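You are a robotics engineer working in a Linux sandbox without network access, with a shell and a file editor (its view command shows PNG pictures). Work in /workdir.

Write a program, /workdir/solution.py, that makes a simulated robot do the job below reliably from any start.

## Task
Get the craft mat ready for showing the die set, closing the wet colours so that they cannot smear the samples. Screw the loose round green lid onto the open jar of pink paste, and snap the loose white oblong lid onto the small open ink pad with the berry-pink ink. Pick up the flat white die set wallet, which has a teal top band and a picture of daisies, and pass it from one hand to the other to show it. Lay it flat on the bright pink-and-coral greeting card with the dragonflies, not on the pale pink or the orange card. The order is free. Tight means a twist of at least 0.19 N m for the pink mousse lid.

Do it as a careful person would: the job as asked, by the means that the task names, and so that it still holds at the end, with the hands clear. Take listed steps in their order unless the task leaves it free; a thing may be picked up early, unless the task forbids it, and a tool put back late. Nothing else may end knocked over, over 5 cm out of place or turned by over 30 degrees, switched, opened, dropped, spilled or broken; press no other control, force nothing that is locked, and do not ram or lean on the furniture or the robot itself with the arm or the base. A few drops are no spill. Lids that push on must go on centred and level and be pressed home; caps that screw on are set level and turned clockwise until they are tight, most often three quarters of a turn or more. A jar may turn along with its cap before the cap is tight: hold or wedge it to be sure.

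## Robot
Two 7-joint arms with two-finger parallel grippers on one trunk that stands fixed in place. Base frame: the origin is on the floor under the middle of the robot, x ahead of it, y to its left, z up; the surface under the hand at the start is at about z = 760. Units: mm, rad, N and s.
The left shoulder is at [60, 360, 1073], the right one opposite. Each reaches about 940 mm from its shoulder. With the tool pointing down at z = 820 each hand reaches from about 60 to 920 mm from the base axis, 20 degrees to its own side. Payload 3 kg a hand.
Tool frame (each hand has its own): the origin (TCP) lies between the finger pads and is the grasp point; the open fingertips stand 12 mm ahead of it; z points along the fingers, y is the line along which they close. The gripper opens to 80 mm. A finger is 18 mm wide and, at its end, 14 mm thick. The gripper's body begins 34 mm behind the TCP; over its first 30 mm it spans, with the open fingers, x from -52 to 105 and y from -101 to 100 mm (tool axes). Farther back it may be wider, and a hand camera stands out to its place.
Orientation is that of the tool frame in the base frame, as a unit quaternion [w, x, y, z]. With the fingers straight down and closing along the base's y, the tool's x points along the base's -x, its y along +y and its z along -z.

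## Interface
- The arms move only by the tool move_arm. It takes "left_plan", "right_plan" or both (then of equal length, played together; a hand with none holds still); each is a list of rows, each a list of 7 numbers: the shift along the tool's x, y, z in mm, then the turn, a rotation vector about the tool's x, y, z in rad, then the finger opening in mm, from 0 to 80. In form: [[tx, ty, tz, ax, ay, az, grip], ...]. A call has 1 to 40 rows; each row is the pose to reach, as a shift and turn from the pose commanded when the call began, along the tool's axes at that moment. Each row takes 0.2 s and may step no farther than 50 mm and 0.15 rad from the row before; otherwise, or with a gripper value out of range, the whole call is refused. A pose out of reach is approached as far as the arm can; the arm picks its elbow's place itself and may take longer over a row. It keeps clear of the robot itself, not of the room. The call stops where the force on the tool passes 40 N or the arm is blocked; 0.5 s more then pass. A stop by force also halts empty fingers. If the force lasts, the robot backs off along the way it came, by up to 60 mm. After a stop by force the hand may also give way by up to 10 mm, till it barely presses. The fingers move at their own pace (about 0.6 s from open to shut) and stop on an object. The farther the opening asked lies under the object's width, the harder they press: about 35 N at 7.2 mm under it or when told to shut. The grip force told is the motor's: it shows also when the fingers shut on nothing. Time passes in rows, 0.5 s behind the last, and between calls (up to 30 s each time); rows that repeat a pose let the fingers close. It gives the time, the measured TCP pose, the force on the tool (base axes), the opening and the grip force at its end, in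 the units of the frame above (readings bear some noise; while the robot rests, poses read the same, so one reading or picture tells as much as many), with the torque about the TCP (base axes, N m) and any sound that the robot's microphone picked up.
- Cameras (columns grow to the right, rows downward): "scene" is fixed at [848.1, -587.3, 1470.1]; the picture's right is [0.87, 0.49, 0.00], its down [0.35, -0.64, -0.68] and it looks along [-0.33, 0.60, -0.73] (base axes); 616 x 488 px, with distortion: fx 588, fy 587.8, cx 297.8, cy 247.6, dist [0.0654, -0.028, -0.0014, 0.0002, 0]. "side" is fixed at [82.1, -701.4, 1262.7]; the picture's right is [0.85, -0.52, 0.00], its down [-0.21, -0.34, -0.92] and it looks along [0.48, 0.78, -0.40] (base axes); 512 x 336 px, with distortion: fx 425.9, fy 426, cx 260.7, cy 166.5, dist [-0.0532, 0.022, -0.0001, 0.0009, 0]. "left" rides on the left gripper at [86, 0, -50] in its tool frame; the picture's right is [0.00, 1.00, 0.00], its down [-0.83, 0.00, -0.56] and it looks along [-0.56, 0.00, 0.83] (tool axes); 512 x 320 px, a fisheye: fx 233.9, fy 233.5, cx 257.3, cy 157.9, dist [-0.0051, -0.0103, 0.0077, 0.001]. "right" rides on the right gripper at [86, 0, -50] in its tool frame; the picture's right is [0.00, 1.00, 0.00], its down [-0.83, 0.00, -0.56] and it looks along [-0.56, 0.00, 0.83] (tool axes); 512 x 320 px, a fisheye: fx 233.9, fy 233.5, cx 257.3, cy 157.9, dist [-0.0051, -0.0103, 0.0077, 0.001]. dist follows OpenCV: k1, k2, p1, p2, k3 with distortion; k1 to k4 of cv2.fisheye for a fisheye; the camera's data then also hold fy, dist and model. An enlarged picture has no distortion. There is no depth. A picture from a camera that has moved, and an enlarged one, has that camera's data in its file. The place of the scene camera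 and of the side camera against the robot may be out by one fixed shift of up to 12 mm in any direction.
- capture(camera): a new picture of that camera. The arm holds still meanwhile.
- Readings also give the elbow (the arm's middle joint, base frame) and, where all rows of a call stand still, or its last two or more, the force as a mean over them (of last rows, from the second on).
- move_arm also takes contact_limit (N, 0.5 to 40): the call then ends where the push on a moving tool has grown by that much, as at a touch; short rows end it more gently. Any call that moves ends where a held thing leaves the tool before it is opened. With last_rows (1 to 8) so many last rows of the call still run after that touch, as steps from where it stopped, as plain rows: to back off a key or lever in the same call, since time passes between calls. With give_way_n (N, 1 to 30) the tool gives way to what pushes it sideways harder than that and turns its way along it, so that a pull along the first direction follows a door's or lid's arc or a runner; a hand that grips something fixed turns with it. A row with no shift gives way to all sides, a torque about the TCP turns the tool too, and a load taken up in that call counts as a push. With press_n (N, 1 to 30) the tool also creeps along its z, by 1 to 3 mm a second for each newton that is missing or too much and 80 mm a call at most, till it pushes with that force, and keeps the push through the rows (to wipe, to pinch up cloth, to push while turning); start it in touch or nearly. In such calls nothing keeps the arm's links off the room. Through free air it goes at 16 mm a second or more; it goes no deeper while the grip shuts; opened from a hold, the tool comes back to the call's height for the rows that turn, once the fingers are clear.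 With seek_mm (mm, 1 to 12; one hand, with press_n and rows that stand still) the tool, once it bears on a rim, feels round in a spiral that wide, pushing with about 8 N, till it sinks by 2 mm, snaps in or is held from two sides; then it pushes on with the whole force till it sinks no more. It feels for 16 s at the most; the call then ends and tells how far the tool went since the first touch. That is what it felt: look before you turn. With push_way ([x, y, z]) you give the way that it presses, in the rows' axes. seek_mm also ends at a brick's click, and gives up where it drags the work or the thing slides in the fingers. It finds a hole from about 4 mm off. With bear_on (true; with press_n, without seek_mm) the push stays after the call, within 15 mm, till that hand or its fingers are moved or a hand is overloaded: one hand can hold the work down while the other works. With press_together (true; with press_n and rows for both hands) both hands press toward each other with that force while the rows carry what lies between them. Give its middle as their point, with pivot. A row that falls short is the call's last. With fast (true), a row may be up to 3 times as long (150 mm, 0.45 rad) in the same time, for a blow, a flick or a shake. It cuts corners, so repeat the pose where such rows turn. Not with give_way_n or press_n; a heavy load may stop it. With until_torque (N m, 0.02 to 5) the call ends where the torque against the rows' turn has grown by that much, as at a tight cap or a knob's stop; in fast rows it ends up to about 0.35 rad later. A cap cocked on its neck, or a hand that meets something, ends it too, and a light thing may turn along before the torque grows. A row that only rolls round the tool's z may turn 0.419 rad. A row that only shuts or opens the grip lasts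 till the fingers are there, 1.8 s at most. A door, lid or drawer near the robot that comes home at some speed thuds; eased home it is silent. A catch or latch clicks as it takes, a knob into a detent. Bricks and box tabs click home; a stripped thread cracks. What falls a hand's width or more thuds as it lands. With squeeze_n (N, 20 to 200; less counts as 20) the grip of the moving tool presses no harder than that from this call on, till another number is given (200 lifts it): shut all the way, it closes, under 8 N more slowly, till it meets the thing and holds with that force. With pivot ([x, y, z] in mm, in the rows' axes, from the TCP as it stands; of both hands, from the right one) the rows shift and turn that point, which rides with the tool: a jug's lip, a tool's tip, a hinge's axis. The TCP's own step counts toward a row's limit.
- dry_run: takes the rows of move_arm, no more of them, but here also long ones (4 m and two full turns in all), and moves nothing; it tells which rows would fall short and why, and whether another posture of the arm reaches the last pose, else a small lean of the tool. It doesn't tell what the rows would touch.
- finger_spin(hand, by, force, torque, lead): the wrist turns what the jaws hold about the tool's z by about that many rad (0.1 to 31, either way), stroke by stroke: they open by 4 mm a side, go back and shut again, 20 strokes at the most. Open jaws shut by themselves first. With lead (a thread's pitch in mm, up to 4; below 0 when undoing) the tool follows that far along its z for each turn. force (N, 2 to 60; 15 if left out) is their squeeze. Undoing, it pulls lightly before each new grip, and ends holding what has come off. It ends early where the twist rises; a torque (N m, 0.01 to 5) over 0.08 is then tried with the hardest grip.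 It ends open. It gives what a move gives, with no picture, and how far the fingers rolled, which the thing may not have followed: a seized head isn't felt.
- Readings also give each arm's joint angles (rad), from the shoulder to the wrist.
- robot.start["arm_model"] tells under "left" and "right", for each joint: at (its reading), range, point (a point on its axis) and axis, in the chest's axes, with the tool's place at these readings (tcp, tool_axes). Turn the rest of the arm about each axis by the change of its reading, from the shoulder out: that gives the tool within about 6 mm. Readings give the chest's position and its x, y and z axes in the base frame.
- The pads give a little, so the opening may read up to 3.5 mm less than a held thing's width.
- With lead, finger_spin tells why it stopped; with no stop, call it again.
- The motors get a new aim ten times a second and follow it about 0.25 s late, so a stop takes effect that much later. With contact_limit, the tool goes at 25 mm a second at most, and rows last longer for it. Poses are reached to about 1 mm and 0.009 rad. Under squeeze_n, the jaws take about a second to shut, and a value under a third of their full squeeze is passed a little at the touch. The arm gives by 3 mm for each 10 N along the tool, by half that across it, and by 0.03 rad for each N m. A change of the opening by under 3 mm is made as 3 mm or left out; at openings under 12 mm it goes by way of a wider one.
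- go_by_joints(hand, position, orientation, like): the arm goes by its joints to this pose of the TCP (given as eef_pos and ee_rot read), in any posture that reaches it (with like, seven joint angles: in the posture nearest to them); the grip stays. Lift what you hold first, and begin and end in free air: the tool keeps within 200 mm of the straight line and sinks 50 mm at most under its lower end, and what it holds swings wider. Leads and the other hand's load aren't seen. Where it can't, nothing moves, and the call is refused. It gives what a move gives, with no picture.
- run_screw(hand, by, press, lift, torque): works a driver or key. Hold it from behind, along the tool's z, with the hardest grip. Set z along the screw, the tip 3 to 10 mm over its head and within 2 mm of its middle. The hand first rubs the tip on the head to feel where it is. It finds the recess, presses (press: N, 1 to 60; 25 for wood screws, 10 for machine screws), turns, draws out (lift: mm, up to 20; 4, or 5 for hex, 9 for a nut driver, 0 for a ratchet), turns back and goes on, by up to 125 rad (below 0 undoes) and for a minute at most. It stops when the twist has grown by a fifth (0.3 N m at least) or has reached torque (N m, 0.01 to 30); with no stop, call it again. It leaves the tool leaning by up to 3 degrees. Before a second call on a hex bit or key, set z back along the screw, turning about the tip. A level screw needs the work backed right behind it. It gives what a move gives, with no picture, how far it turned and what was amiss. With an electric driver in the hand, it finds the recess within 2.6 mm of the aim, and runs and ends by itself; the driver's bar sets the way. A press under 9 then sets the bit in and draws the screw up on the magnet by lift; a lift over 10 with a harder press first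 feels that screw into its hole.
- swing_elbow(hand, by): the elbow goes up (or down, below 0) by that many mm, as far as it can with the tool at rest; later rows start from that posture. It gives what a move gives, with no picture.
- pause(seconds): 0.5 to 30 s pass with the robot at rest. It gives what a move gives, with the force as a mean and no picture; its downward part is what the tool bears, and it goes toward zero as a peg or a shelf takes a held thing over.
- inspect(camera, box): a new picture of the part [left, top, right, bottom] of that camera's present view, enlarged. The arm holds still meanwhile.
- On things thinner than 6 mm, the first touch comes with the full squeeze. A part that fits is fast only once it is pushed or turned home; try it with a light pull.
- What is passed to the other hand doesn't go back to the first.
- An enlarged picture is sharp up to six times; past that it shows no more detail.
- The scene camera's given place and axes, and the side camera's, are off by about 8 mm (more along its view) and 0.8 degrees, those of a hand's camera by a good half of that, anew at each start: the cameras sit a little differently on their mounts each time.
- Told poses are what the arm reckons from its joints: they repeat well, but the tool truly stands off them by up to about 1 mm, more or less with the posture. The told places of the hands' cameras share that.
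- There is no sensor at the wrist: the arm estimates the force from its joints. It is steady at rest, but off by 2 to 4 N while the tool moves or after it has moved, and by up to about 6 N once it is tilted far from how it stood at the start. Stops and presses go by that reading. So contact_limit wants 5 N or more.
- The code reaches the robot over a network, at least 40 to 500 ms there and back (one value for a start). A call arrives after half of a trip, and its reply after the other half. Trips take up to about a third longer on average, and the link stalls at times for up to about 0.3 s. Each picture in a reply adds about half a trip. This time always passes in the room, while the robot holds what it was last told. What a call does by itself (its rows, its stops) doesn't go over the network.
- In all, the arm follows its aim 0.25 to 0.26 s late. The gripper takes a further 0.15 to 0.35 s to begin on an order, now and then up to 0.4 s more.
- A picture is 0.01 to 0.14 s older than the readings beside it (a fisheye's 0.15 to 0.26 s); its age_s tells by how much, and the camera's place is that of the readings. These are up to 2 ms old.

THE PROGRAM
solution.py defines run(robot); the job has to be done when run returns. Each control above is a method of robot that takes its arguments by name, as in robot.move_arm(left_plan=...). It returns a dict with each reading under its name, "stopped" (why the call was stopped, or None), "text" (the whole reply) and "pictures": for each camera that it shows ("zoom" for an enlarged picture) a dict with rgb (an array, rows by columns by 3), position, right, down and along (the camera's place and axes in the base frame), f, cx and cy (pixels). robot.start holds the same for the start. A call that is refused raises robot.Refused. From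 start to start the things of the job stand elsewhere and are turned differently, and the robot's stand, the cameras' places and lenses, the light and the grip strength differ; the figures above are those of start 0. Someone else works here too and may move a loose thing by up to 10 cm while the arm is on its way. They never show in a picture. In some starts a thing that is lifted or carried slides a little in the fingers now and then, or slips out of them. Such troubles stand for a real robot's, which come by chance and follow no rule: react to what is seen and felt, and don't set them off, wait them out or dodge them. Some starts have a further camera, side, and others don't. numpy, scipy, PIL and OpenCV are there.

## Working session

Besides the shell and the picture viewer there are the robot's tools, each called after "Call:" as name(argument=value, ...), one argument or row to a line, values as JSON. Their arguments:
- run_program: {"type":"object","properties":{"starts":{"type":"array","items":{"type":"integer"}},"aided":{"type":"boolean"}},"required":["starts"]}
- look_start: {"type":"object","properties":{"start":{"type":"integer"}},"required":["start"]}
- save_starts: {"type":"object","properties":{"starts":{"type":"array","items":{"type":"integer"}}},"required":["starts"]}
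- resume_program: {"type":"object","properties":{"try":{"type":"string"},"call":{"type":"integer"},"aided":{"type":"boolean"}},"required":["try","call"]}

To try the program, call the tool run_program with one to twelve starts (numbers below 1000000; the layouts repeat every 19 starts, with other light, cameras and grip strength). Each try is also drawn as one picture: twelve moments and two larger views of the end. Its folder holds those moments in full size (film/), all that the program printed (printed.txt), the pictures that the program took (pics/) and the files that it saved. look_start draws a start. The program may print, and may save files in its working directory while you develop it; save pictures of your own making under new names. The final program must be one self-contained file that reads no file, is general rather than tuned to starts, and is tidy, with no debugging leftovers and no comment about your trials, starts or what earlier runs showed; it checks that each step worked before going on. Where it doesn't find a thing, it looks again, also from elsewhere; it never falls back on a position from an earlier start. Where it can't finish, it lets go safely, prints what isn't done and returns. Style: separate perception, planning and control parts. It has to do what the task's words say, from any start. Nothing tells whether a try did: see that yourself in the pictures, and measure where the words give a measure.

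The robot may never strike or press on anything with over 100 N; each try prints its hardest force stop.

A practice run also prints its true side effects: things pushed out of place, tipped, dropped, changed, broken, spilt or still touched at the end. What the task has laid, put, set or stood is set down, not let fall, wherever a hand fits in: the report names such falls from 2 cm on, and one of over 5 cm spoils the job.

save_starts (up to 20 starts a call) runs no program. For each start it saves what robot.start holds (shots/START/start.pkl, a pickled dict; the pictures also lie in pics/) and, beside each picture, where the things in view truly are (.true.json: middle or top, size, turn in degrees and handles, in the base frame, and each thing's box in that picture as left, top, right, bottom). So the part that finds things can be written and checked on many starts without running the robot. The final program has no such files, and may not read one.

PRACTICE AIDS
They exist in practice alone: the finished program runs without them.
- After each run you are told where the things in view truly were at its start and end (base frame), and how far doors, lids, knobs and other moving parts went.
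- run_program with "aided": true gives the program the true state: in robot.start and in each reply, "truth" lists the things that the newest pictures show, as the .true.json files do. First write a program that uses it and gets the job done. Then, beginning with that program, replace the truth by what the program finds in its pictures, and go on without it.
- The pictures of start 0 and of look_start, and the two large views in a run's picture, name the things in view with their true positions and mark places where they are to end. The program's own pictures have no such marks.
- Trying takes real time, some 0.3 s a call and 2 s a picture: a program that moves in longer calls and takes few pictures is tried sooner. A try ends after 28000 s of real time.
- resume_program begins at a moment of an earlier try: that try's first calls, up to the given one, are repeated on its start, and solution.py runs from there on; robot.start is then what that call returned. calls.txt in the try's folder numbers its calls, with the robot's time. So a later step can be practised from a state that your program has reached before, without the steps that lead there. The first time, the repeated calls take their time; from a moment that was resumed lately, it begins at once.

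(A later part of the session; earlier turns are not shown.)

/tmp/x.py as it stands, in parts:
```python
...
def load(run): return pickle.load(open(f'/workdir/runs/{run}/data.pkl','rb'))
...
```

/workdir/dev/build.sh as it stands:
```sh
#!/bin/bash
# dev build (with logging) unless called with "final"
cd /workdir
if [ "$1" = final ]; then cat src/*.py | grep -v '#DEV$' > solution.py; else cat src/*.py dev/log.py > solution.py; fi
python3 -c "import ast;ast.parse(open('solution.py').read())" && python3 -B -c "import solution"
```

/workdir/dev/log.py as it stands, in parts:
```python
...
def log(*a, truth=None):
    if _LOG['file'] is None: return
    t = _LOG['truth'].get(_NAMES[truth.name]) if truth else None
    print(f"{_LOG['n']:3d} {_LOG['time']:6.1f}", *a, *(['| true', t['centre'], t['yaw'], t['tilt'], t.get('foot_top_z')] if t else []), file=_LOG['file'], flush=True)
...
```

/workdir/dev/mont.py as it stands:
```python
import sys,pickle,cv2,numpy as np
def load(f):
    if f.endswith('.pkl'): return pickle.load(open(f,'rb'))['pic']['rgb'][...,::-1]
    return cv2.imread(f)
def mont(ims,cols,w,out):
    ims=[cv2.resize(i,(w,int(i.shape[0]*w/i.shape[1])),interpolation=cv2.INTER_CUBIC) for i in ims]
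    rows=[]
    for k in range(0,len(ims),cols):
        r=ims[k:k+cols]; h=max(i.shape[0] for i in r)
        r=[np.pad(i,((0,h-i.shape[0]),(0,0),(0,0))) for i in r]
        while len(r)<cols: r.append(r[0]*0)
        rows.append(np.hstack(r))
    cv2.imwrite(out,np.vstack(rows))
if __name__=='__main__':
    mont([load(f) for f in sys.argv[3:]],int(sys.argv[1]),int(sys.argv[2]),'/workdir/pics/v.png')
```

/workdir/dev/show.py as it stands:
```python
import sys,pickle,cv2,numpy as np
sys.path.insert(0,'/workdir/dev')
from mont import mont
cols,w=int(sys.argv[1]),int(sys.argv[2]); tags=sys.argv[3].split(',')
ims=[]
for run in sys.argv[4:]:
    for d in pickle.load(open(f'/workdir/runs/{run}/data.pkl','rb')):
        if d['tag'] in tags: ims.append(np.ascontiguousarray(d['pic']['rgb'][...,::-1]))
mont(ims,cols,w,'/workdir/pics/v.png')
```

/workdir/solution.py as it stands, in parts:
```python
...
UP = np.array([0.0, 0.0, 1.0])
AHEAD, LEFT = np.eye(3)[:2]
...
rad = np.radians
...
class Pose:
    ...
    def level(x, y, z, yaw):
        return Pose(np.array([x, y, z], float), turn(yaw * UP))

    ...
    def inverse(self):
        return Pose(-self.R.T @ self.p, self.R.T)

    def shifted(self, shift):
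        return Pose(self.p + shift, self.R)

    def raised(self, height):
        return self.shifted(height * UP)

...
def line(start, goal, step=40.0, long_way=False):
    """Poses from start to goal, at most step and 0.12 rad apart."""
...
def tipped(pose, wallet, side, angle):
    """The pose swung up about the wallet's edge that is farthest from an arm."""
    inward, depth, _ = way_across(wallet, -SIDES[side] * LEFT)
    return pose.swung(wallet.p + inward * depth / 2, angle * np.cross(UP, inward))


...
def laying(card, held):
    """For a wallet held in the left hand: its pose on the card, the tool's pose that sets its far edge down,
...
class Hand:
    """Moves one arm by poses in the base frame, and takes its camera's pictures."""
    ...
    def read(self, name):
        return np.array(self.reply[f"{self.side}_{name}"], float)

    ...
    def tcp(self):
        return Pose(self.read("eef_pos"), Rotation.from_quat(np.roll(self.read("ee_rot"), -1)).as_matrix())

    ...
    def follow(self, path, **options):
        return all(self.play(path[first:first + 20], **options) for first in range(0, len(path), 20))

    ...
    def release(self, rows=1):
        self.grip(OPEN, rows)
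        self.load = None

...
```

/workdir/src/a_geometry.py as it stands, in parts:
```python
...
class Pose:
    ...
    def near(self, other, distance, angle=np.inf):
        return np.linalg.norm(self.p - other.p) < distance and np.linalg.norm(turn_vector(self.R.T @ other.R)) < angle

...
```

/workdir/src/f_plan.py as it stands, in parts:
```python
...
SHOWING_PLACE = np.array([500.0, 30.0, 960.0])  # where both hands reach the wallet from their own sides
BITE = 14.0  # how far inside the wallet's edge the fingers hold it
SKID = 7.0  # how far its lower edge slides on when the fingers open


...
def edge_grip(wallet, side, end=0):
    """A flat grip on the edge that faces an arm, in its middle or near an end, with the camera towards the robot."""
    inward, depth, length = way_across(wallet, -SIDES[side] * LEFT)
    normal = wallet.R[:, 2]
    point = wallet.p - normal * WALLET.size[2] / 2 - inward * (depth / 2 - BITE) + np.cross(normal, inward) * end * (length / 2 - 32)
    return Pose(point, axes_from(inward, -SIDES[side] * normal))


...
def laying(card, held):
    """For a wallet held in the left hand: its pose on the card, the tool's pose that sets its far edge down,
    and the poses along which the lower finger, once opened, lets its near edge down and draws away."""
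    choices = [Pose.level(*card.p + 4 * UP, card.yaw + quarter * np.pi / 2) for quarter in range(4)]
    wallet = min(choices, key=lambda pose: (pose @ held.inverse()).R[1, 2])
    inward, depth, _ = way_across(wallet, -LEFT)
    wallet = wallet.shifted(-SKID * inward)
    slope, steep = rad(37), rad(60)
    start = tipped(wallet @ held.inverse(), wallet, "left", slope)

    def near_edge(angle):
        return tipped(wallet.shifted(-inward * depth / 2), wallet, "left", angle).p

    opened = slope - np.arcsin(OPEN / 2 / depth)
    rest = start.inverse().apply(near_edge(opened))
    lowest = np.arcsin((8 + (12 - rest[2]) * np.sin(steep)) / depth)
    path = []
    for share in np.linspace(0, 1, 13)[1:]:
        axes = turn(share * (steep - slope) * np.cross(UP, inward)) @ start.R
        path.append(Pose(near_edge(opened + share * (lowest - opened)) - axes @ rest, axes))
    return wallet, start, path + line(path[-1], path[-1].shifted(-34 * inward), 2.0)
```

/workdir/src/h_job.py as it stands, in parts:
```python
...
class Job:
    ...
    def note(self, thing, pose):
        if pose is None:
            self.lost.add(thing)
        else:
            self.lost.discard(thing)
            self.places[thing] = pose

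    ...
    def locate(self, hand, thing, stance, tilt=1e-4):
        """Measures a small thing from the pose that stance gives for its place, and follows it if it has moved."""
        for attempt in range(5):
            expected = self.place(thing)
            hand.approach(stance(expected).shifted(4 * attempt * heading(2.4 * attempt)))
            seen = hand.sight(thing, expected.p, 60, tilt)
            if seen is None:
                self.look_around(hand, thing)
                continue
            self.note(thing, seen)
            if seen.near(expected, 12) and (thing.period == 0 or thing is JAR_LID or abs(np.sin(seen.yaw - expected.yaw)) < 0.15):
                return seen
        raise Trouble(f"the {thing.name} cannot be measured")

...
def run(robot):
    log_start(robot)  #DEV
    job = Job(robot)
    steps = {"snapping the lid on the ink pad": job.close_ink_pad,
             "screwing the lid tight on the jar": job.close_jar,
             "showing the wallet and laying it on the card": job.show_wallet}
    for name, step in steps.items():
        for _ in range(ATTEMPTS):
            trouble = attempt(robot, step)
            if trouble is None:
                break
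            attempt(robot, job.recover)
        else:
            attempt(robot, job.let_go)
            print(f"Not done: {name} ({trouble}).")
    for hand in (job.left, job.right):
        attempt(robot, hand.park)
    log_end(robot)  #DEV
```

```bash
cd /workdir; cp solution.py /tmp/dev_solution.py; cat src/*.py dev/log.py > /tmp/base.py; cat > dev/e9.py <<'E'

def run(robot):
    import pickle
    st = pickle.load(open('/workdir/shots/8/start.pkl','rb'))
    class R:
        def __getattr__(s, n): return getattr(robot, n)
    r = R(); r.start = {**st, **robot.start, 'arm_model': st['arm_model']}
    hand = Hand(r, 'left'); hand.opening = 0
    card = Pose.level(696.2, 149.2, 773.4, rad(5.4))
    w = Pose.level(*card.p + 4 * UP, card.yaw); w = w.shifted(7 * w.R[:, 1])
    start0 = hand.tcp.raised(-2)
    held = start0.inverse() @ tipped(w, w, 'left', rad(37))
    wallet, start, path = laying(card, held)
    data = []
    def snap(tag):
        rep = robot.inspect(camera='scene', box=[250, 300, 550, 488])
        t = {x['name']: x for x in rep['truth']}
        a, b = t.get('die set wallet'), t.get('dragonfly greeting card')
        print(tag, hand.tcp, hand.read('force'), a and (a['centre'], a['yaw'], a['tilt'], a['foot_top_z']), b and (b['centre'], b['yaw']))
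        data.append(dict(tag='a', pic=rep['pictures']['zoom']))
        data.append(dict(tag='b', pic=robot.capture(camera='left')['pictures']['left']))
    snap('start')
    hand.release(8); snap('open')
    full = line(hand.aim, start, 3.0) + path
    for k in range(0, len(full), 5):
        hand.follow(full[k:k+5]); snap(k)
    for pose in line(hand.aim, hand.aim.shifted(30 * LEFT + 120 * UP), 25):
        hand.follow([pose]); snap('up')
    pickle.dump(data, open('data.pkl', 'wb'))
E
cat /tmp/base.py dev/e9.py > solution.py; python3 -B -c "import solution"; python3 -c "
import pickle
for s in (8,):
    print(pickle.load(open(f'/workdir/shots/{s}/start.pkl','rb')).keys())"
```

```text
dict_keys(['stopped', 'text', 'time', 'left_eef_pos', 'left_ee_rot', 'left_force', 'left_wrist_torque', 'left_grip_width', 'left_finger_force', 'left_joint angles', 'left_elbow', 'right_eef_pos', 'right_ee_rot', 'right_force', 'right_wrist_torque', 'right_grip_width', 'right_finger_force', 'right_joint angles', 'right_elbow', 'chest position', 'chest axes', 'pictures', 'arm_model'])
```

Call:
resume_program(
  try="015_start103",
  call=207,
  aided=true,
)

```text
start 103: the program ran to its end; ended at 396 s after 38 calls; force stops 0; side effects: none; picture: runs/016_start103/film.png
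truly, at the start (base frame, mm): pink mousse jar middle [853.0, -82.0, 784.0], turned -99.0 degrees; pink dye ink pad middle [589.0, -107.0, 773.0], turned -66.0 degrees; die set wallet middle [412.0, 180.0, 848.0], turned -90.0 degrees; dragonfly greeting card middle [696.0, 149.0, 769.0], turned -85.0 degrees; die wallet cover middle [412.0, 180.0, 850.0], turned to -0.0 degrees (shut 0.0, open 178.0); yellow pigment pad lid middle [720.0, -118.0, 815.0], turned -119.0 degrees; pink blending tool middle [630.0, -255.0, 796.0], turned -90.0 degrees; yellow blending tool middle [560.0, -255.0, 796.0], turned -90.0 degrees; yellow pigment ink pad middle [720.0, -118.0, 809.0], turned -119.0 degrees; white blending tool middle [700.0, -252.0, 796.0], turned -90.0 degrees; coral dye pad lid middle [606.0, -144.0, 778.0], turned -66.0 degrees; red pigment pad lid middle [720.0, -116.0, 797.0], turned -114.0 degrees; coral dye ink pad middle [606.0, -144.0, 773.0], turned -66.0 degrees; wooden card rack middle [440.0, 180.0, 803.0], turned -90.0 degrees; red pigment ink pad middle [720.0, -116.0, 791.0], turned -114.0 degrees; green pigment pad lid middle [718.0, -113.0, 779.0], turned -112.0 degrees
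truly, at the end (base frame, mm): pink mousse jar middle [853.0, -82.0, 784.0], turned -142.0 degrees; pink dye ink pad middle [591.0, -105.0, 773.0], turned -66.0 degrees; die set wallet middle [696.0, 159.0, 775.0], turned -86.0 degrees; dragonfly greeting card middle [690.0, 149.0, 770.0], turned -79.0 degrees; flower folder flap middle [689.0, 305.0, 774.0], turned to -0.0 degrees (shut 0.0, open 178.0); flower embossing folder middle [689.0, 305.0, 772.0], turned -68.0 degrees; flower folder sleeve middle [719.0, 316.0, 773.0], turned -68.0 degrees; die wallet cover middle [696.0, 159.0, 777.0], turned to -0.0 degrees (shut 0.0, open 178.0); leaf folder flap middle [657.0, 339.0, 769.0], turned to -0.0 degrees (shut 0.0, open 178.0); leaf embossing folder middle [657.0, 339.0, 767.0], turned -59.0 degrees; dragonfly greeting card front middle [690.0, 149.0, 771.0], turned to -0.0 degrees (shut 0.0, open 178.0); leaf folder sleeve middle [684.0, 355.0, 768.0], turned -59.0 degrees; glass craft mat middle [695.0, 98.0, 763.0], turned -90.0 degrees; pale pink greeting card front middle [749.0, 48.0, 771.0], turned to -0.0 degrees (shut 0.0, open 178.0); pale pink greeting card middle [749.0, 48.0, 769.0], turned -99.0 degrees; orange card flap middle [635.0, 25.0, 768.0], turned to -0.0 degrees (shut 0.0, open 178.0)
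truly, parts that move: die wallet cover turns from 0 (shut) to 178 (open) degrees: -0 at the start, -0.1 to -0 on the way, -0 at the end; flower folder flap turns from 0 (shut) to 178 (open) degrees: -0 at the start, -0 to -0 on the way, -0 at the end; leaf folder flap turns from 0 (shut) to 178 (open) degrees: -0 at the start, -0 to -0 on the way, -0 at the end; dragonfly greeting card front turns from 0 (shut) to 178 (open) degrees: -0 at the start, -0 to -0 on the way, -0 at the end; white card blank front turns from 0 (shut) to 178 (open) degrees: 2.4 at the start, 2.4 to 2.4 on the way, 2.4 at the end; pale pink greeting card front turns from 0 (shut) to 178 (open) degrees: -0 at the start, -0 to -0 on the way, -0 at the end; orange card flap turns from 0 (shut) to 178 (open) degrees: -0 at the start, -0 to -0 on the way, -0 at the end; peach card blank front turns from 0 (shut) to 178 (open) degrees: 2.4 at the start, 2.4 to 2.4 on the way, 2.4 at the end
start <[692.6 191.2 859.9] yaw -175.3 tilt 127.5> [-1.1  1.  -1. ] ([696.0, 143.0, 822.0], -85.0, 38, [775.0, 869.0]) ([696.0, 149.0, 769.0], -85.0)
open <[692.6 191.  859.9] yaw -175.3 tilt 127.6> [-1.1  1.2 -1.1] ([696.0, 156.0, 805.0], -86.0, 24, [772.0, 838.0]) ([694.0, 149.0, 770.0], -83.0)
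0 <[692.6 191.6 844.2] yaw -175.3 tilt 135.2> [-1.2  0.3 -1.7] ([696.0, 160.0, 799.0], -86.0, 19, [772.0, 826.0]) ([692.0, 148.0, 770.0], -81.0)
5 <[692.8 192.1 826.2] yaw -175.3 tilt 144.9> [-1.2  0.4 -1.2] ([696.0, 163.0, 793.0], -86.0, 14, [774.0, 812.0]) ([691.0, 148.0, 770.0], -80.0)
10 <[692.5 196.  814.7] yaw -175.7 tilt 150.7> [ 1.   0.1 -3.5] ([696.0, 161.0, 788.0], -87.0, 10, [774.0, 802.0]) ([690.0, 149.0, 770.0], -79.0)
15 <[691.3 206.2 815.1] yaw -175.6 tilt 150.6> [-0.9  0.  -2.2] ([696.0, 159.0, 775.0], -86.0, 1, [772.0, 779.0]) ([690.0, 149.0, 770.0], -79.0)
20 <[690.4 215.7 814.6] yaw -175.7 tilt 150.7> [-1.  -0.5 -1.7] ([696.0, 159.0, 775.0], -86.0, 1, [772.0, 779.0]) ([690.0, 149.0, 770.0], -79.0)
25 <[689.9 226.1 815. ] yaw -175.6 tilt 150.6> [-0.4 -0.3 -2. ] ([696.0, 159.0, 775.0], -86.0, 1, [772.0, 779.0]) ([690.0, 149.0, 770.0], -79.0)
up <[689.7 232.2 838.3] yaw -175.6 tilt 150.6> [-0.7  1.  -3.4] ([696.0, 159.0, 775.0], -86.0, 1, [772.0, 779.0]) ([690.0, 149.0, 770.0], -79.0)
up <[688.9 238.1 861.6] yaw -175.6 tilt 150.6> [ 0.8 -0.4 -2.5] ([696.0, 159.0, 775.0], -86.0, 1, [772.0, 779.0]) ([690.0, 149.0, 770.0], -79.0)
up <[689.3 243.6 886.5] yaw -175.6 tilt 150.6> [-2.1  2.9 -2.4] ([696.0, 159.0, 775.0], -86.0, 1, [772.0, 779.0]) ([690.0, 149.0, 770.0], -79.0)
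up <[689.3 250.1 911.1] yaw -175.6 tilt 150.6> [-0.5  0.3 -2.8] ([696.0, 159.0, 775.0], -86.0, 1, [772.0, 779.0]) ([690.0, 149.0, 770.0], -79.0)
up <[690.  255.8 934.2] yaw -175.6 tilt 150.6> [-0.1  0.4 -1.6] ([696.0, 159.0, 775.0], -86.0, 1, [772.0, 779.0]) ([690.0, 149.0, 770.0], -79.0)
```

```bash
cd /workdir; cat > solution.py <<'E'
import pickle
def run(robot):
    rep = robot.inspect(camera='scene', box=[250, 300, 550, 488])
    t = {x['name']: x for x in rep['truth']}
    a, b = t.get('die set wallet'), t.get('dragonfly greeting card')
    print(a and (a['centre'], a['yaw'], a['tilt'], a['foot_top_z']), b and (b['centre'], b['yaw']))
    data=[dict(tag='a', pic=rep['pictures']['zoom']), dict(tag='b', pic=robot.capture(camera='left')['pictures']['left'])]
    pickle.dump(data, open('data.pkl', 'wb'))
E
python3 dev/show.py 4 400 a,b 016_start103 >/dev/null; python3 - <<'E'
import pickle,sys,cv2,numpy as np
sys.path.insert(0,'/workdir/dev')
from mont import mont
d=pickle.load(open('/workdir/runs/016_start103/data.pkl','rb'))
ims=[np.ascontiguousarray(x['pic']['rgb'][...,::-1]) for x in d[:12]]
mont(ims,4,400,'/workdir/pics/v.png')
E
```

```text
(no output)
```

Call:
resume_program(
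  try="015_start103",
  call=210,
  aided=true,
)

```text
start 103: the program ran to its end; ended at 379 s after 2 calls; force stops 0; side effects: die wallet is still touched; die wallet doesn't lie flat; picture: runs/017_start103/film.png
truly, at the start (base frame, mm): pink mousse jar middle [853.0, -82.0, 784.0], turned -99.0 degrees; pink dye ink pad middle [589.0, -107.0, 773.0], turned -66.0 degrees; die set wallet middle [412.0, 180.0, 848.0], turned -90.0 degrees; dragonfly greeting card middle [696.0, 149.0, 769.0], turned -85.0 degrees; die wallet cover middle [412.0, 180.0, 850.0], turned to -0.0 degrees (shut 0.0, open 178.0); yellow pigment pad lid middle [720.0, -118.0, 815.0], turned -119.0 degrees; pink blending tool middle [630.0, -255.0, 796.0], turned -90.0 degrees; yellow blending tool middle [560.0, -255.0, 796.0], turned -90.0 degrees; yellow pigment ink pad middle [720.0, -118.0, 809.0], turned -119.0 degrees; white blending tool middle [700.0, -252.0, 796.0], turned -90.0 degrees; coral dye pad lid middle [606.0, -144.0, 778.0], turned -66.0 degrees; red pigment pad lid middle [720.0, -116.0, 797.0], turned -114.0 degrees; coral dye ink pad middle [606.0, -144.0, 773.0], turned -66.0 degrees; wooden card rack middle [440.0, 180.0, 803.0], turned -90.0 degrees; red pigment ink pad middle [720.0, -116.0, 791.0], turned -114.0 degrees; green pigment pad lid middle [718.0, -113.0, 779.0], turned -112.0 degrees
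truly, at the end (base frame, mm): pink mousse jar middle [853.0, -82.0, 784.0], turned -142.0 degrees; pink dye ink pad middle [591.0, -105.0, 773.0], turned -66.0 degrees; die set wallet middle [692.0, 196.0, 788.0], turned -86.0 degrees; dragonfly greeting card middle [692.0, 149.0, 769.0], turned -81.0 degrees; die wallet cover middle [692.0, 196.0, 789.0], turned to -0.0 degrees (shut 0.0, open 178.0); flower folder flap middle [689.0, 304.0, 774.0], turned to -0.0 degrees (shut 0.0, open 178.0); dragonfly greeting card front middle [692.0, 149.0, 771.0], turned to -0.0 degrees (shut 0.0, open 178.0); flower embossing folder middle [689.0, 304.0, 772.0], turned -68.0 degrees; flower folder sleeve middle [719.0, 316.0, 773.0], turned -68.0 degrees; leaf folder flap middle [657.0, 339.0, 769.0], turned to -0.0 degrees (shut 0.0, open 178.0); leaf embossing folder middle [657.0, 339.0, 767.0], turned -59.0 degrees; glass craft mat middle [695.0, 98.0, 763.0], turned -90.0 degrees; leaf folder sleeve middle [684.0, 355.0, 768.0], turned -59.0 degrees; pale pink greeting card front middle [748.0, 47.0, 771.0], turned to -0.0 degrees (shut 0.0, open 178.0); pale pink greeting card middle [748.0, 47.0, 770.0], turned -101.0 degrees; orange card flap middle [635.0, 25.0, 768.0], turned to -0.0 degrees (shut 0.0, open 178.0)
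truly, parts that move: die wallet cover turns from 0 (shut) to 178 (open) degrees: -0 at the start, -0 to -0 on the way, -0 at the end; dragonfly greeting card front turns from 0 (shut) to 178 (open) degrees: -0 at the start, -0 to -0 on the way, -0 at the end; flower folder flap turns from 0 (shut) to 178 (open) degrees: -0 at the start, -0 to -0 on the way, -0 at the end; leaf folder flap turns from 0 (shut) to 178 (open) degrees: -0 at the start, -0 to -0 on the way, -0 at the end; pale pink greeting card front turns from 0 (shut) to 178 (open) degrees: -0 at the start, -0 to -0 on the way, -0 at the end; orange card flap turns from 0 (shut) to 178 (open) degrees: -0 at the start, -0 to -0 on the way, -0 at the end
([692.0, 196.0, 788.0], -86.0, 11, [772.0, 803.0]) ([693.0, 149.0, 769.0], -82.0)
```

View /workdir/pics/v.png

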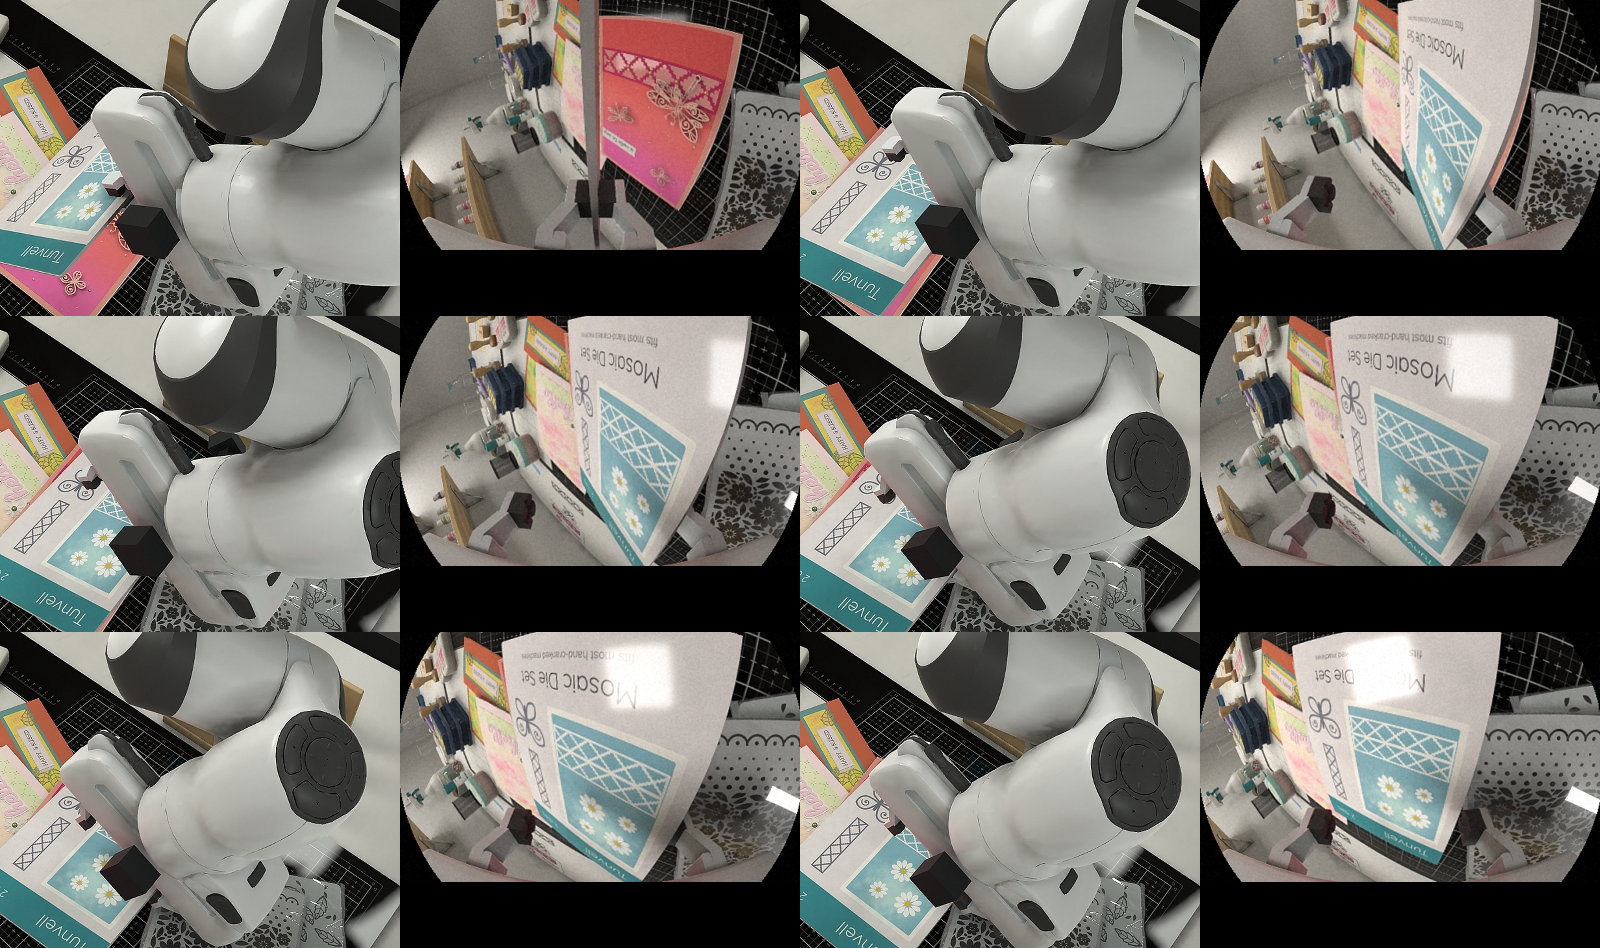

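```bash
cd /workdir; sed -n 28,75p runs/015_start106/log.txt | cut -c1-230; grep -h "measure" runs/015_start10[1-6]/log.txt | cut -c1-170 | grep -E "wallet|ink pad|open jar" | head -50
```

```text
 31   66.2     . r <[449.7 -71.2 775.2] yaw -90.0 tilt 179.7> miss 0.5 0.005 w 66.9 36.4 F [0.5 1.  0.2]   
 32   67.4     . r <[450.3 -71.3 814.6] yaw -90.0 tilt 179.7> miss 0.4 0.005 w 66.9 37.1 F [-1.1 -0.1 -1.1]   
 33   68.5     . r <[449.9 -71.1 889.9] yaw -90.0 tilt 179.8> miss 0.2 0.003 w 66.9 37.0 F [-0.3 -0.5  0. ]   
 34   70.2     . r <[567.6  -7.1 889.9] yaw -65.9 tilt 179.9> miss 0.4 0.002 w 57.0 0.0 F [-1.3  1.1 -0.2]   
 35   70.7     . r <[567.7  -7.8 889.1] yaw -65.8 tilt 179.7> miss 44.4 0.005 w 43.5 0.0 F [-0.9  0.7 -0.3]  STOP heard: thud / stopped in row 1 (right hand): the held thing left the tool; the commanded pose is now the measured on
 35   70.7 TROUBLE close_ink_pad the right arm stopped in row 1 (right hand): the held thing left the tool; the commanded pose is now the measured one
 37   74.2     . r <[567.7  -7.7 889. ] yaw -65.8 tilt 179.7> miss 0.1 0.0 w 80.0 0.1 F [-0.9  0.9 -0.7]   
 38   75.4     . r <[567.3  -8.4 929.4] yaw -65.8 tilt 179.7> miss 0.6 0.0 w 80.0 0.0 F [-0.8 -0.3 -0.9]   
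 39   76.7     . r <[ 567.9   -7.7 1009.7] yaw -65.8 tilt 179.7> miss 0.5 0.0 w 80.0 0.0 F [ 0.6 -0.4 -0.9]   
 40   76.7   find white lid 0.9 [566.17  -7.09 775.  ]
 42   80.4     . l <[ 399.9  419.9 1059.9] yaw 180.0 tilt 180.0> miss 0.2 0.0 w 80.0 0.1 F [-0.7  0.3 -0.1]   
 43   81.6     . l <[ 399.5  420.4 1100.2] yaw 180.0 tilt 179.9> miss 0.7 0.002 w 80.0 0.1 F [ 0.1  0.  -2.7]   
 44   82.7     . l <[ 399.9  420.3 1060.3] yaw 180.0 tilt 179.9> miss 0.4 0.002 w 80.0 0.0 F [-1.2  1.7 -0.8] joints  
 45   83.7     . r <[ 567.8   -9.9 1009.9] yaw -66.7 tilt 179.7> miss 0.3 0.006 w 80.0 0.1 F [ 0.1  1.1 -0.9] joints  
 46   85.7     . r <[567.9 -10.3 837.6] yaw -66.7 tilt 179.9> miss 0.3 0.004 w 80.0 0.1 F [-0.5  0.  -0.7]   
 47   85.7   find white lid 0.85 [569.07 -12.45 784.88]
 48   85.7   measure white lid 1.0 <[566.6  -8.1 779.5] yaw 23.5 tilt 2.8> | true [567.0, -7.0, 774.0] -66.0 3 [766.0, 781.0]
 49   87.4     . r <[567.2  -8.2 813. ] yaw -66.3 tilt 179.8> miss 0.8 0.004 w 80.0 0.2 F [-1.2  0.4  0.2]   
 50   89.5     . r <[566.9  -7.8 782.9] yaw -66.3 tilt 179.8> miss 0.6 0.004 w 80.0 0.1 F [-0.6  0.8  0.3] contact_limit=8  
 51   91.4     . r <[567.   -7.9 782.8] yaw -66.3 tilt 179.8> miss 0.6 0.004 w 66.9 37.2 F [-0.6  0.7  0.5]   
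 52   92.7     . r <[566.8  -8.2 822.8] yaw -66.3 tilt 179.8> miss 0.4 0.004 w 66.9 37.1 F [-0.8  0.6 -1.3]   
 53   93.5     . r <[567.5  -7.6 844.2] yaw -65.9 tilt 179.8> miss 0.5 0.004 w 66.9 37.0 F [-0.6 -0.5 -1. ]   
 54   93.5   find open ink pad 0.95 [588.79 -57.69 774.67]
 55   93.5   measure open ink pad 1.0 <[589.  -57.8 778.6] yaw 23.9 tilt 0.0> | true [589.0, -57.0, 773.0] -66.0 0 [766.0, 779.0]
 56   93.5   find white lid 0.85 [566.79  -5.91 840.2 ]
 57   93.5   measure white lid 1.0 <[567.   -8.7 841.4] yaw 24.2 tilt 2.8> | true [567.0, -7.0, 836.0] -66.0 3 [828.0, 843.0]
 58   96.0     . r <[588.8 -55.9 833.1] yaw -66.3 tilt 177.3> miss 1.3 0.003 w 66.9 37.2 F [-1.3  1.2 -0.9]   
 59   96.8     . r <[589.6 -56.8 831.5] yaw -65.8 tilt 177.2> miss 0.9 0.007 w 66.9 37.1 F [-1.7  1.5 -0.7]   
 60   98.1     . r <[590.3 -57.3 800.4] yaw -65.9 tilt 177.2> miss 1.4 0.005 w 66.9 36.8 F [-0.8 -0.1 -0.1]   
 61   98.9     . r <[589.1 -56.4 801.4] yaw -66.5 tilt 177.2> miss 0.5 0.005 w 66.9 36.7 F [-0.7  0.1 -0.4]   
 62  101.3     . r <[589.7 -56.1 788.9] yaw -66.3 tilt 177.2> miss 6.6 0.002 w 66.9 36.6 F [-0.6  0.8  1.2] contact_limit=6 STOP stopped in row 9 (right hand): the force on the tool changed by as much as was asked; the commanded p
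 62  101.3 TOUCH white lid True [0.1  0.49 1.57]
 63  104.0     . r <[591.8 -54.8 787.3] yaw -66.3 tilt 177.4> miss 2.9 0.007 w 66.9 36.8 F [-3.4 -1.8 22.1] press_n=22  heard: snap
 64  106.4     . r <[591.8 -54.7 787.6] yaw -66.3 tilt 177.4> miss 2.8 0.006 w 80.0 0.1 F [-0.2  0.3  0.7]   
 65  107.8     . r <[589.7 -56.  826.8] yaw -66.3 tilt 177.2> miss 12.1 0.002 w 80.0 0.0 F [-0.9  0.1  0.4]   
 66  108.7     . r <[589.7 -56.4 839.2] yaw -66.3 tilt 177.2> miss 0.4 0.002 w 80.0 0.1 F [-0.8  0.3  0.1]   
 67  109.5     . r <[589.2 -58.  834.6] yaw -66.3 tilt 179.8> miss 0.2 0.005 w 80.0 0.0 F [-0.9  0.2  1. ]   
 68  109.5   find white lid 0.89 [591.52 -55.33 784.59]
 69  109.5   measure white lid 1.0 <[591.  -55.3 784.5] yaw 23.7 tilt 0.2> | true [591.0, -54.0, 778.0] -66.0 0 [772.0, 784.0]
 70  111.8     . r <[ 588.8  -57.7 1009.9] yaw -66.3 tilt 179.8> miss 0.3 0.005 w 80.0 0.1 F [-0.5  1.5 -0.9]   
 71  115.0     . r <[ 450.1   49.7 1010.4] yaw 45.1 tilt 155.0> miss 0.6 0.002 w 80.0 0.0 F [-0.9  0.6  0.1] joints  
 72  117.2     . r <[449.9  50.1 826. ] yaw 44.9 tilt 155.1> miss 1.0 0.003 w 80.0 0.0 F [-0.6  0.5  1.5]   
 73  117.2   find green lid 0.92 [451.39  48.4  772.08]
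 74  117.2   measure green lid 1.0 <[451.   48.4 773.5] yaw -0.0 tilt 0.2> | true [450.0, 50.0, 767.0] -90.0 0 [760.0, 773.0]
 75  118.7     . r <[451.2  48.1 807. ] yaw 44.9 tilt 155.1> miss 0.6 0.003 w 80.0 0.1 F [0.5 1.  1. ]   
 76  120.8     . r <[450.6  48.6 776.2] yaw 44.8 tilt 155.1> miss 0.6 0.005 w 80.0 0.0 F [-0.2  1.5  1.7] contact_limit=8  
 77  122.7     . r <[450.6  48.6 776.3] yaw 44.8 tilt 155.1> miss 0.5 0.005 w 67.8 37.3 F [-0.1  1.4  1.6]   
 78  123.9     . r <[451.1  48.4 816.4] yaw 44.9 tilt 155.0> miss 0.1 0.003 w 67.8 36.7 F [-0.5  0.5  0.8]   
 37   70.9   measure open ink pad 1.0 <[589.1 -56.  778.6] yaw 24.1 tilt 0.0> | true [589.0, -57.0, 773.0] -66.0 0 [766.0, 779.0]
 63  104.9   measure open jar 0.96 <[832.7 -60.1 802.4] yaw -0.1 tilt 0.0> | true [832.0, -60.0, 784.0] -138.0 0 [766.0, 802.0]
178  295.4   measure wallet 0.95 <[414.3 230.5 852.8] yaw 0.2 tilt 0.0> | true [413.0, 230.0, 848.0] -90.0 0 [847.0, 848.0]
187  312.9   measure wallet 0.95 <[499.2  32.  961.8] yaw -0.7 tilt 1.6> | true [498.0, 31.0, 957.0] -90.0 0 [956.0, 958.0]
198  333.9   measure wallet 0.94 <[498.6  30.8 962.9] yaw -0.1 tilt 2.7> | true [498.0, 31.0, 959.0] -90.0 2 [955.0, 962.0]
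212  362.1   measure wallet 0.96 <[697.6 230.8 778.6] yaw 3.8 tilt 2.3> | true [696.0, 230.0, 775.0] -87.0 1 [773.0, 777.0]
 38   72.0   measure open ink pad 1.0 <[ 588.2 -106.8  779.4] yaw 24.1 tilt 0.0> | true [589.0, -107.0, 773.0] -66.0 0 [766.0, 779.0]
 64  105.3   measure open jar 0.87 <[ 831.7 -173.4  802.1] yaw -0.4 tilt 0.0> | true [832.0, -172.0, 784.0] -16.0 0 [766.0, 802.0]
195  312.8   measure wallet 0.95 <[413.3 180.2 851.4] yaw 0.1 tilt 0.0> | true [412.0, 180.0, 848.0] -90.0 0 [847.0, 848.0]
204  328.9   measure wallet 0.95 <[499.6  31.2 962.5] yaw -0.5 tilt 2.2> | true [499.0, 31.0, 957.0] -90.0 0 [956.0, 958.0]
215  348.9   measure wallet 0.92 <[500.   31.6 961.8] yaw 0.0 tilt 2.5> | true [500.0, 32.0, 960.0] -90.0 2 [954.0, 965.0]
229  376.5   measure wallet 0.95 <[695.9 141.3 776.3] yaw 4.9 tilt 1.4> | true [695.0, 142.0, 775.0] -86.0 1 [772.0, 778.0]
 37   74.8   measure open ink pad 1.0 <[ 589.  -107.3  778.7] yaw 23.9 tilt 0.0> | true [589.0, -107.0, 773.0] -66.0 0 [766.0, 779.0]
 63  112.0   measure open jar 0.91 <[854.2 -83.8 802.5] yaw 0.9 tilt 0.0> | true [853.0, -82.0, 784.0] -99.0 0 [766.0, 802.0]
182  316.1   measure wallet 0.96 <[414.1 180.1 852.3] yaw 0.4 tilt 0.0> | true [412.0, 180.0, 848.0] -90.0 0 [847.0, 848.0]
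191  335.2   measure wallet 0.97 <[499.4  32.4 961.5] yaw -0.8 tilt 1.8> | true [498.0, 32.0, 957.0] -91.0 0 [956.0, 957.0]
202  356.8   measure wallet 0.8 <[499.7  31.6 961.4] yaw -0.5 tilt 2.1> | true [498.0, 32.0, 959.0] -91.0 2 [954.0, 963.0]
216  386.6   measure wallet 0.95 <[693.2 208.9 777.4] yaw 3.1 tilt 2.4> | true [691.0, 209.0, 775.0] -87.0 2 [772.0, 779.0]
 38   78.7   measure open ink pad 1.0 <[ 587.9 -106.5  778.1] yaw 24.1 tilt 0.0> | true [589.0, -107.0, 773.0] -66.0 0 [766.0, 779.0]
 64  117.0   measure open jar 0.94 <[835.3 -92.8 800.7] yaw 1.1 tilt 0.0> | true [836.0, -92.0, 784.0] 30.0 0 [766.0, 802.0]
163  295.2   measure wallet 0.98 <[413.  180.2 852.8] yaw 0.1 tilt 0.0> | true [412.0, 180.0, 848.0] -90.0 0 [847.0, 848.0]
173  317.3   measure wallet 0.96 <[499.5  31.7 961.5] yaw -0.5 tilt 1.9> | true [499.0, 31.0, 957.0] -90.0 0 [956.0, 958.0]
184  338.8   measure wallet 0.9 <[499.8  31.7 960.4] yaw -0.2 tilt 2.1> | true [500.0, 32.0, 959.0] -90.0 2 [954.0, 964.0]
198  369.0   measure wallet 0.95 <[692.  200.4 777.8] yaw 3.4 tilt 2.8> | true [692.0, 201.0, 775.0] -87.0 1 [772.0, 778.0]
 38   71.8   measure open ink pad 1.0 <[ 537.1 -107.1  778.6] yaw 24.1 tilt 0.0> | true [539.0, -107.0, 773.0] -66.0 0 [766.0, 779.0]
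 65  106.6   measure open jar 0.98 <[786.  -91.1 801.1] yaw -0.2 tilt 0.0> | true [787.0, -90.0, 784.0] 29.0 0 [766.0, 802.0]
171  271.6   measure wallet 0.96 <[363.3 178.8 851.4] yaw 0.4 tilt 0.0> | true [362.0, 180.0, 848.0] -90.0 0 [847.0, 848.0]
181  291.0   measure wallet 0.91 <[500.6  32.3 962. ] yaw -0.8 tilt 2.1> | true [500.0, 32.0, 958.0] -90.0 0 [957.0, 958.0]
192  311.0   measure wallet 0.88 <[499.   32.8 959. ] yaw -0.5 tilt 0.7> | true [501.0, 32.0, 959.0] -90.0 2 [954.0, 963.0]
206  338.7   measure wallet 0.95 <[646.7 140.6 775.2] yaw 6.8 tilt 3.9> | true [647.0, 141.0, 773.0] -84.0 3 [769.0, 777.0]
 55   93.5   measure open ink pad 1.0 <[589.  -57.8 778.6] yaw 23.9 tilt 0.0> | true [589.0, -57.0, 773.0] -66.0 0 [766.0, 779.0]
 86  131.6   measure open jar 0.88 <[ 822.6 -121.1  802.2] yaw -0.6 tilt 0.0> | true [822.0, -119.0, 784.0] 173.0 0 [766.0, 802.0]
190  301.4   measure wallet 0.98 <[414.9 230.7 853.4] yaw 0.3 tilt 0.0> | true [413.0, 230.0, 848.0] -90.0 0 [847.0, 848.0]
199  320.9   measure wallet 0.94 <[500.5  32.4 962.3] yaw -0.7 tilt 2.0> | true [499.0, 31.0, 957.0] -91.0 0 [956.0, 958.0]
210  341.2   measure wallet 0.9 <[498.8  29.7 964.3] yaw -0.3 tilt 3.4> | true [499.0, 31.0, 959.0] -91.0 2 [955.0, 964.0]
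224  371.5   measure wallet 0.93 <[702.3 203.4 777.8] yaw 2.8 tilt 2.2> | true [700.0, 203.0, 775.0] -88.0 1 [772.0, 778.0]
```

```bash
cd /workdir; python3 - <<'E'
p='src/f_plan.py'; s=open(p).read()
s=s.replace("""BITE = 14.0  # how far inside the wallet's edge the fingers hold it
SKID = 7.0  # how far its lower edge slides on when the fingers open
""","""# How far inside the wallet's edge the hands hold it. In the left hand the edge has to lie on the
# finger pad's face, from where it can slide down when the wallet is laid.
BITES = {"right": 14.0, "left": 6.0}
SKID = 6.0  # how far the wallet moves on as it slides off the finger
""")
s=s.replace("(depth / 2 - BITE)","(depth / 2 - BITES[side])")
s=s.replace("path[-1].shifted(-34 * inward), 2.0)","path[-1].shifted(-24 * inward), 3.0)")
open(p,'w').write(s)
p='src/h_job.py'; s=open(p).read()
s=s.replace("""    for name, step in steps.items():
""","""    steps = only(steps)  #DEV
    for name, step in steps.items():
""")
s=s.replace("""            self.note(thing, seen)
            if seen.near""","""            self.note(thing, seen)
            if not seen.near(expected, 12): log('MOVED', thing.name, expected, seen)  #DEV
            if seen.near""")
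open(p,'w').write(s)
p='dev/log.py'; s=open(p).read()
s+='''ONLY = ''
def only(steps):
    return {k: v for k, v in steps.items() if not ONLY or any(w in k for w in ONLY.split(','))}
'''
open(p,'w').write(s)
p='dev/build.sh'; s=open(p).read()
s=s.replace("""else cat src/*.py dev/log.py > solution.py; fi""","""else cat src/*.py dev/log.py > solution.py; for a in "$@"; do echo "$a" >> solution.py; done; fi""")
open(p,'w').write(s)
E
bash dev/build.sh "ONLY='wallet'"; tail -3 solution.py
```

```text
def only(steps):
    return {k: v for k, v in steps.items() if not ONLY or any(w in k for w in ONLY.split(','))}
ONLY='wallet'
```

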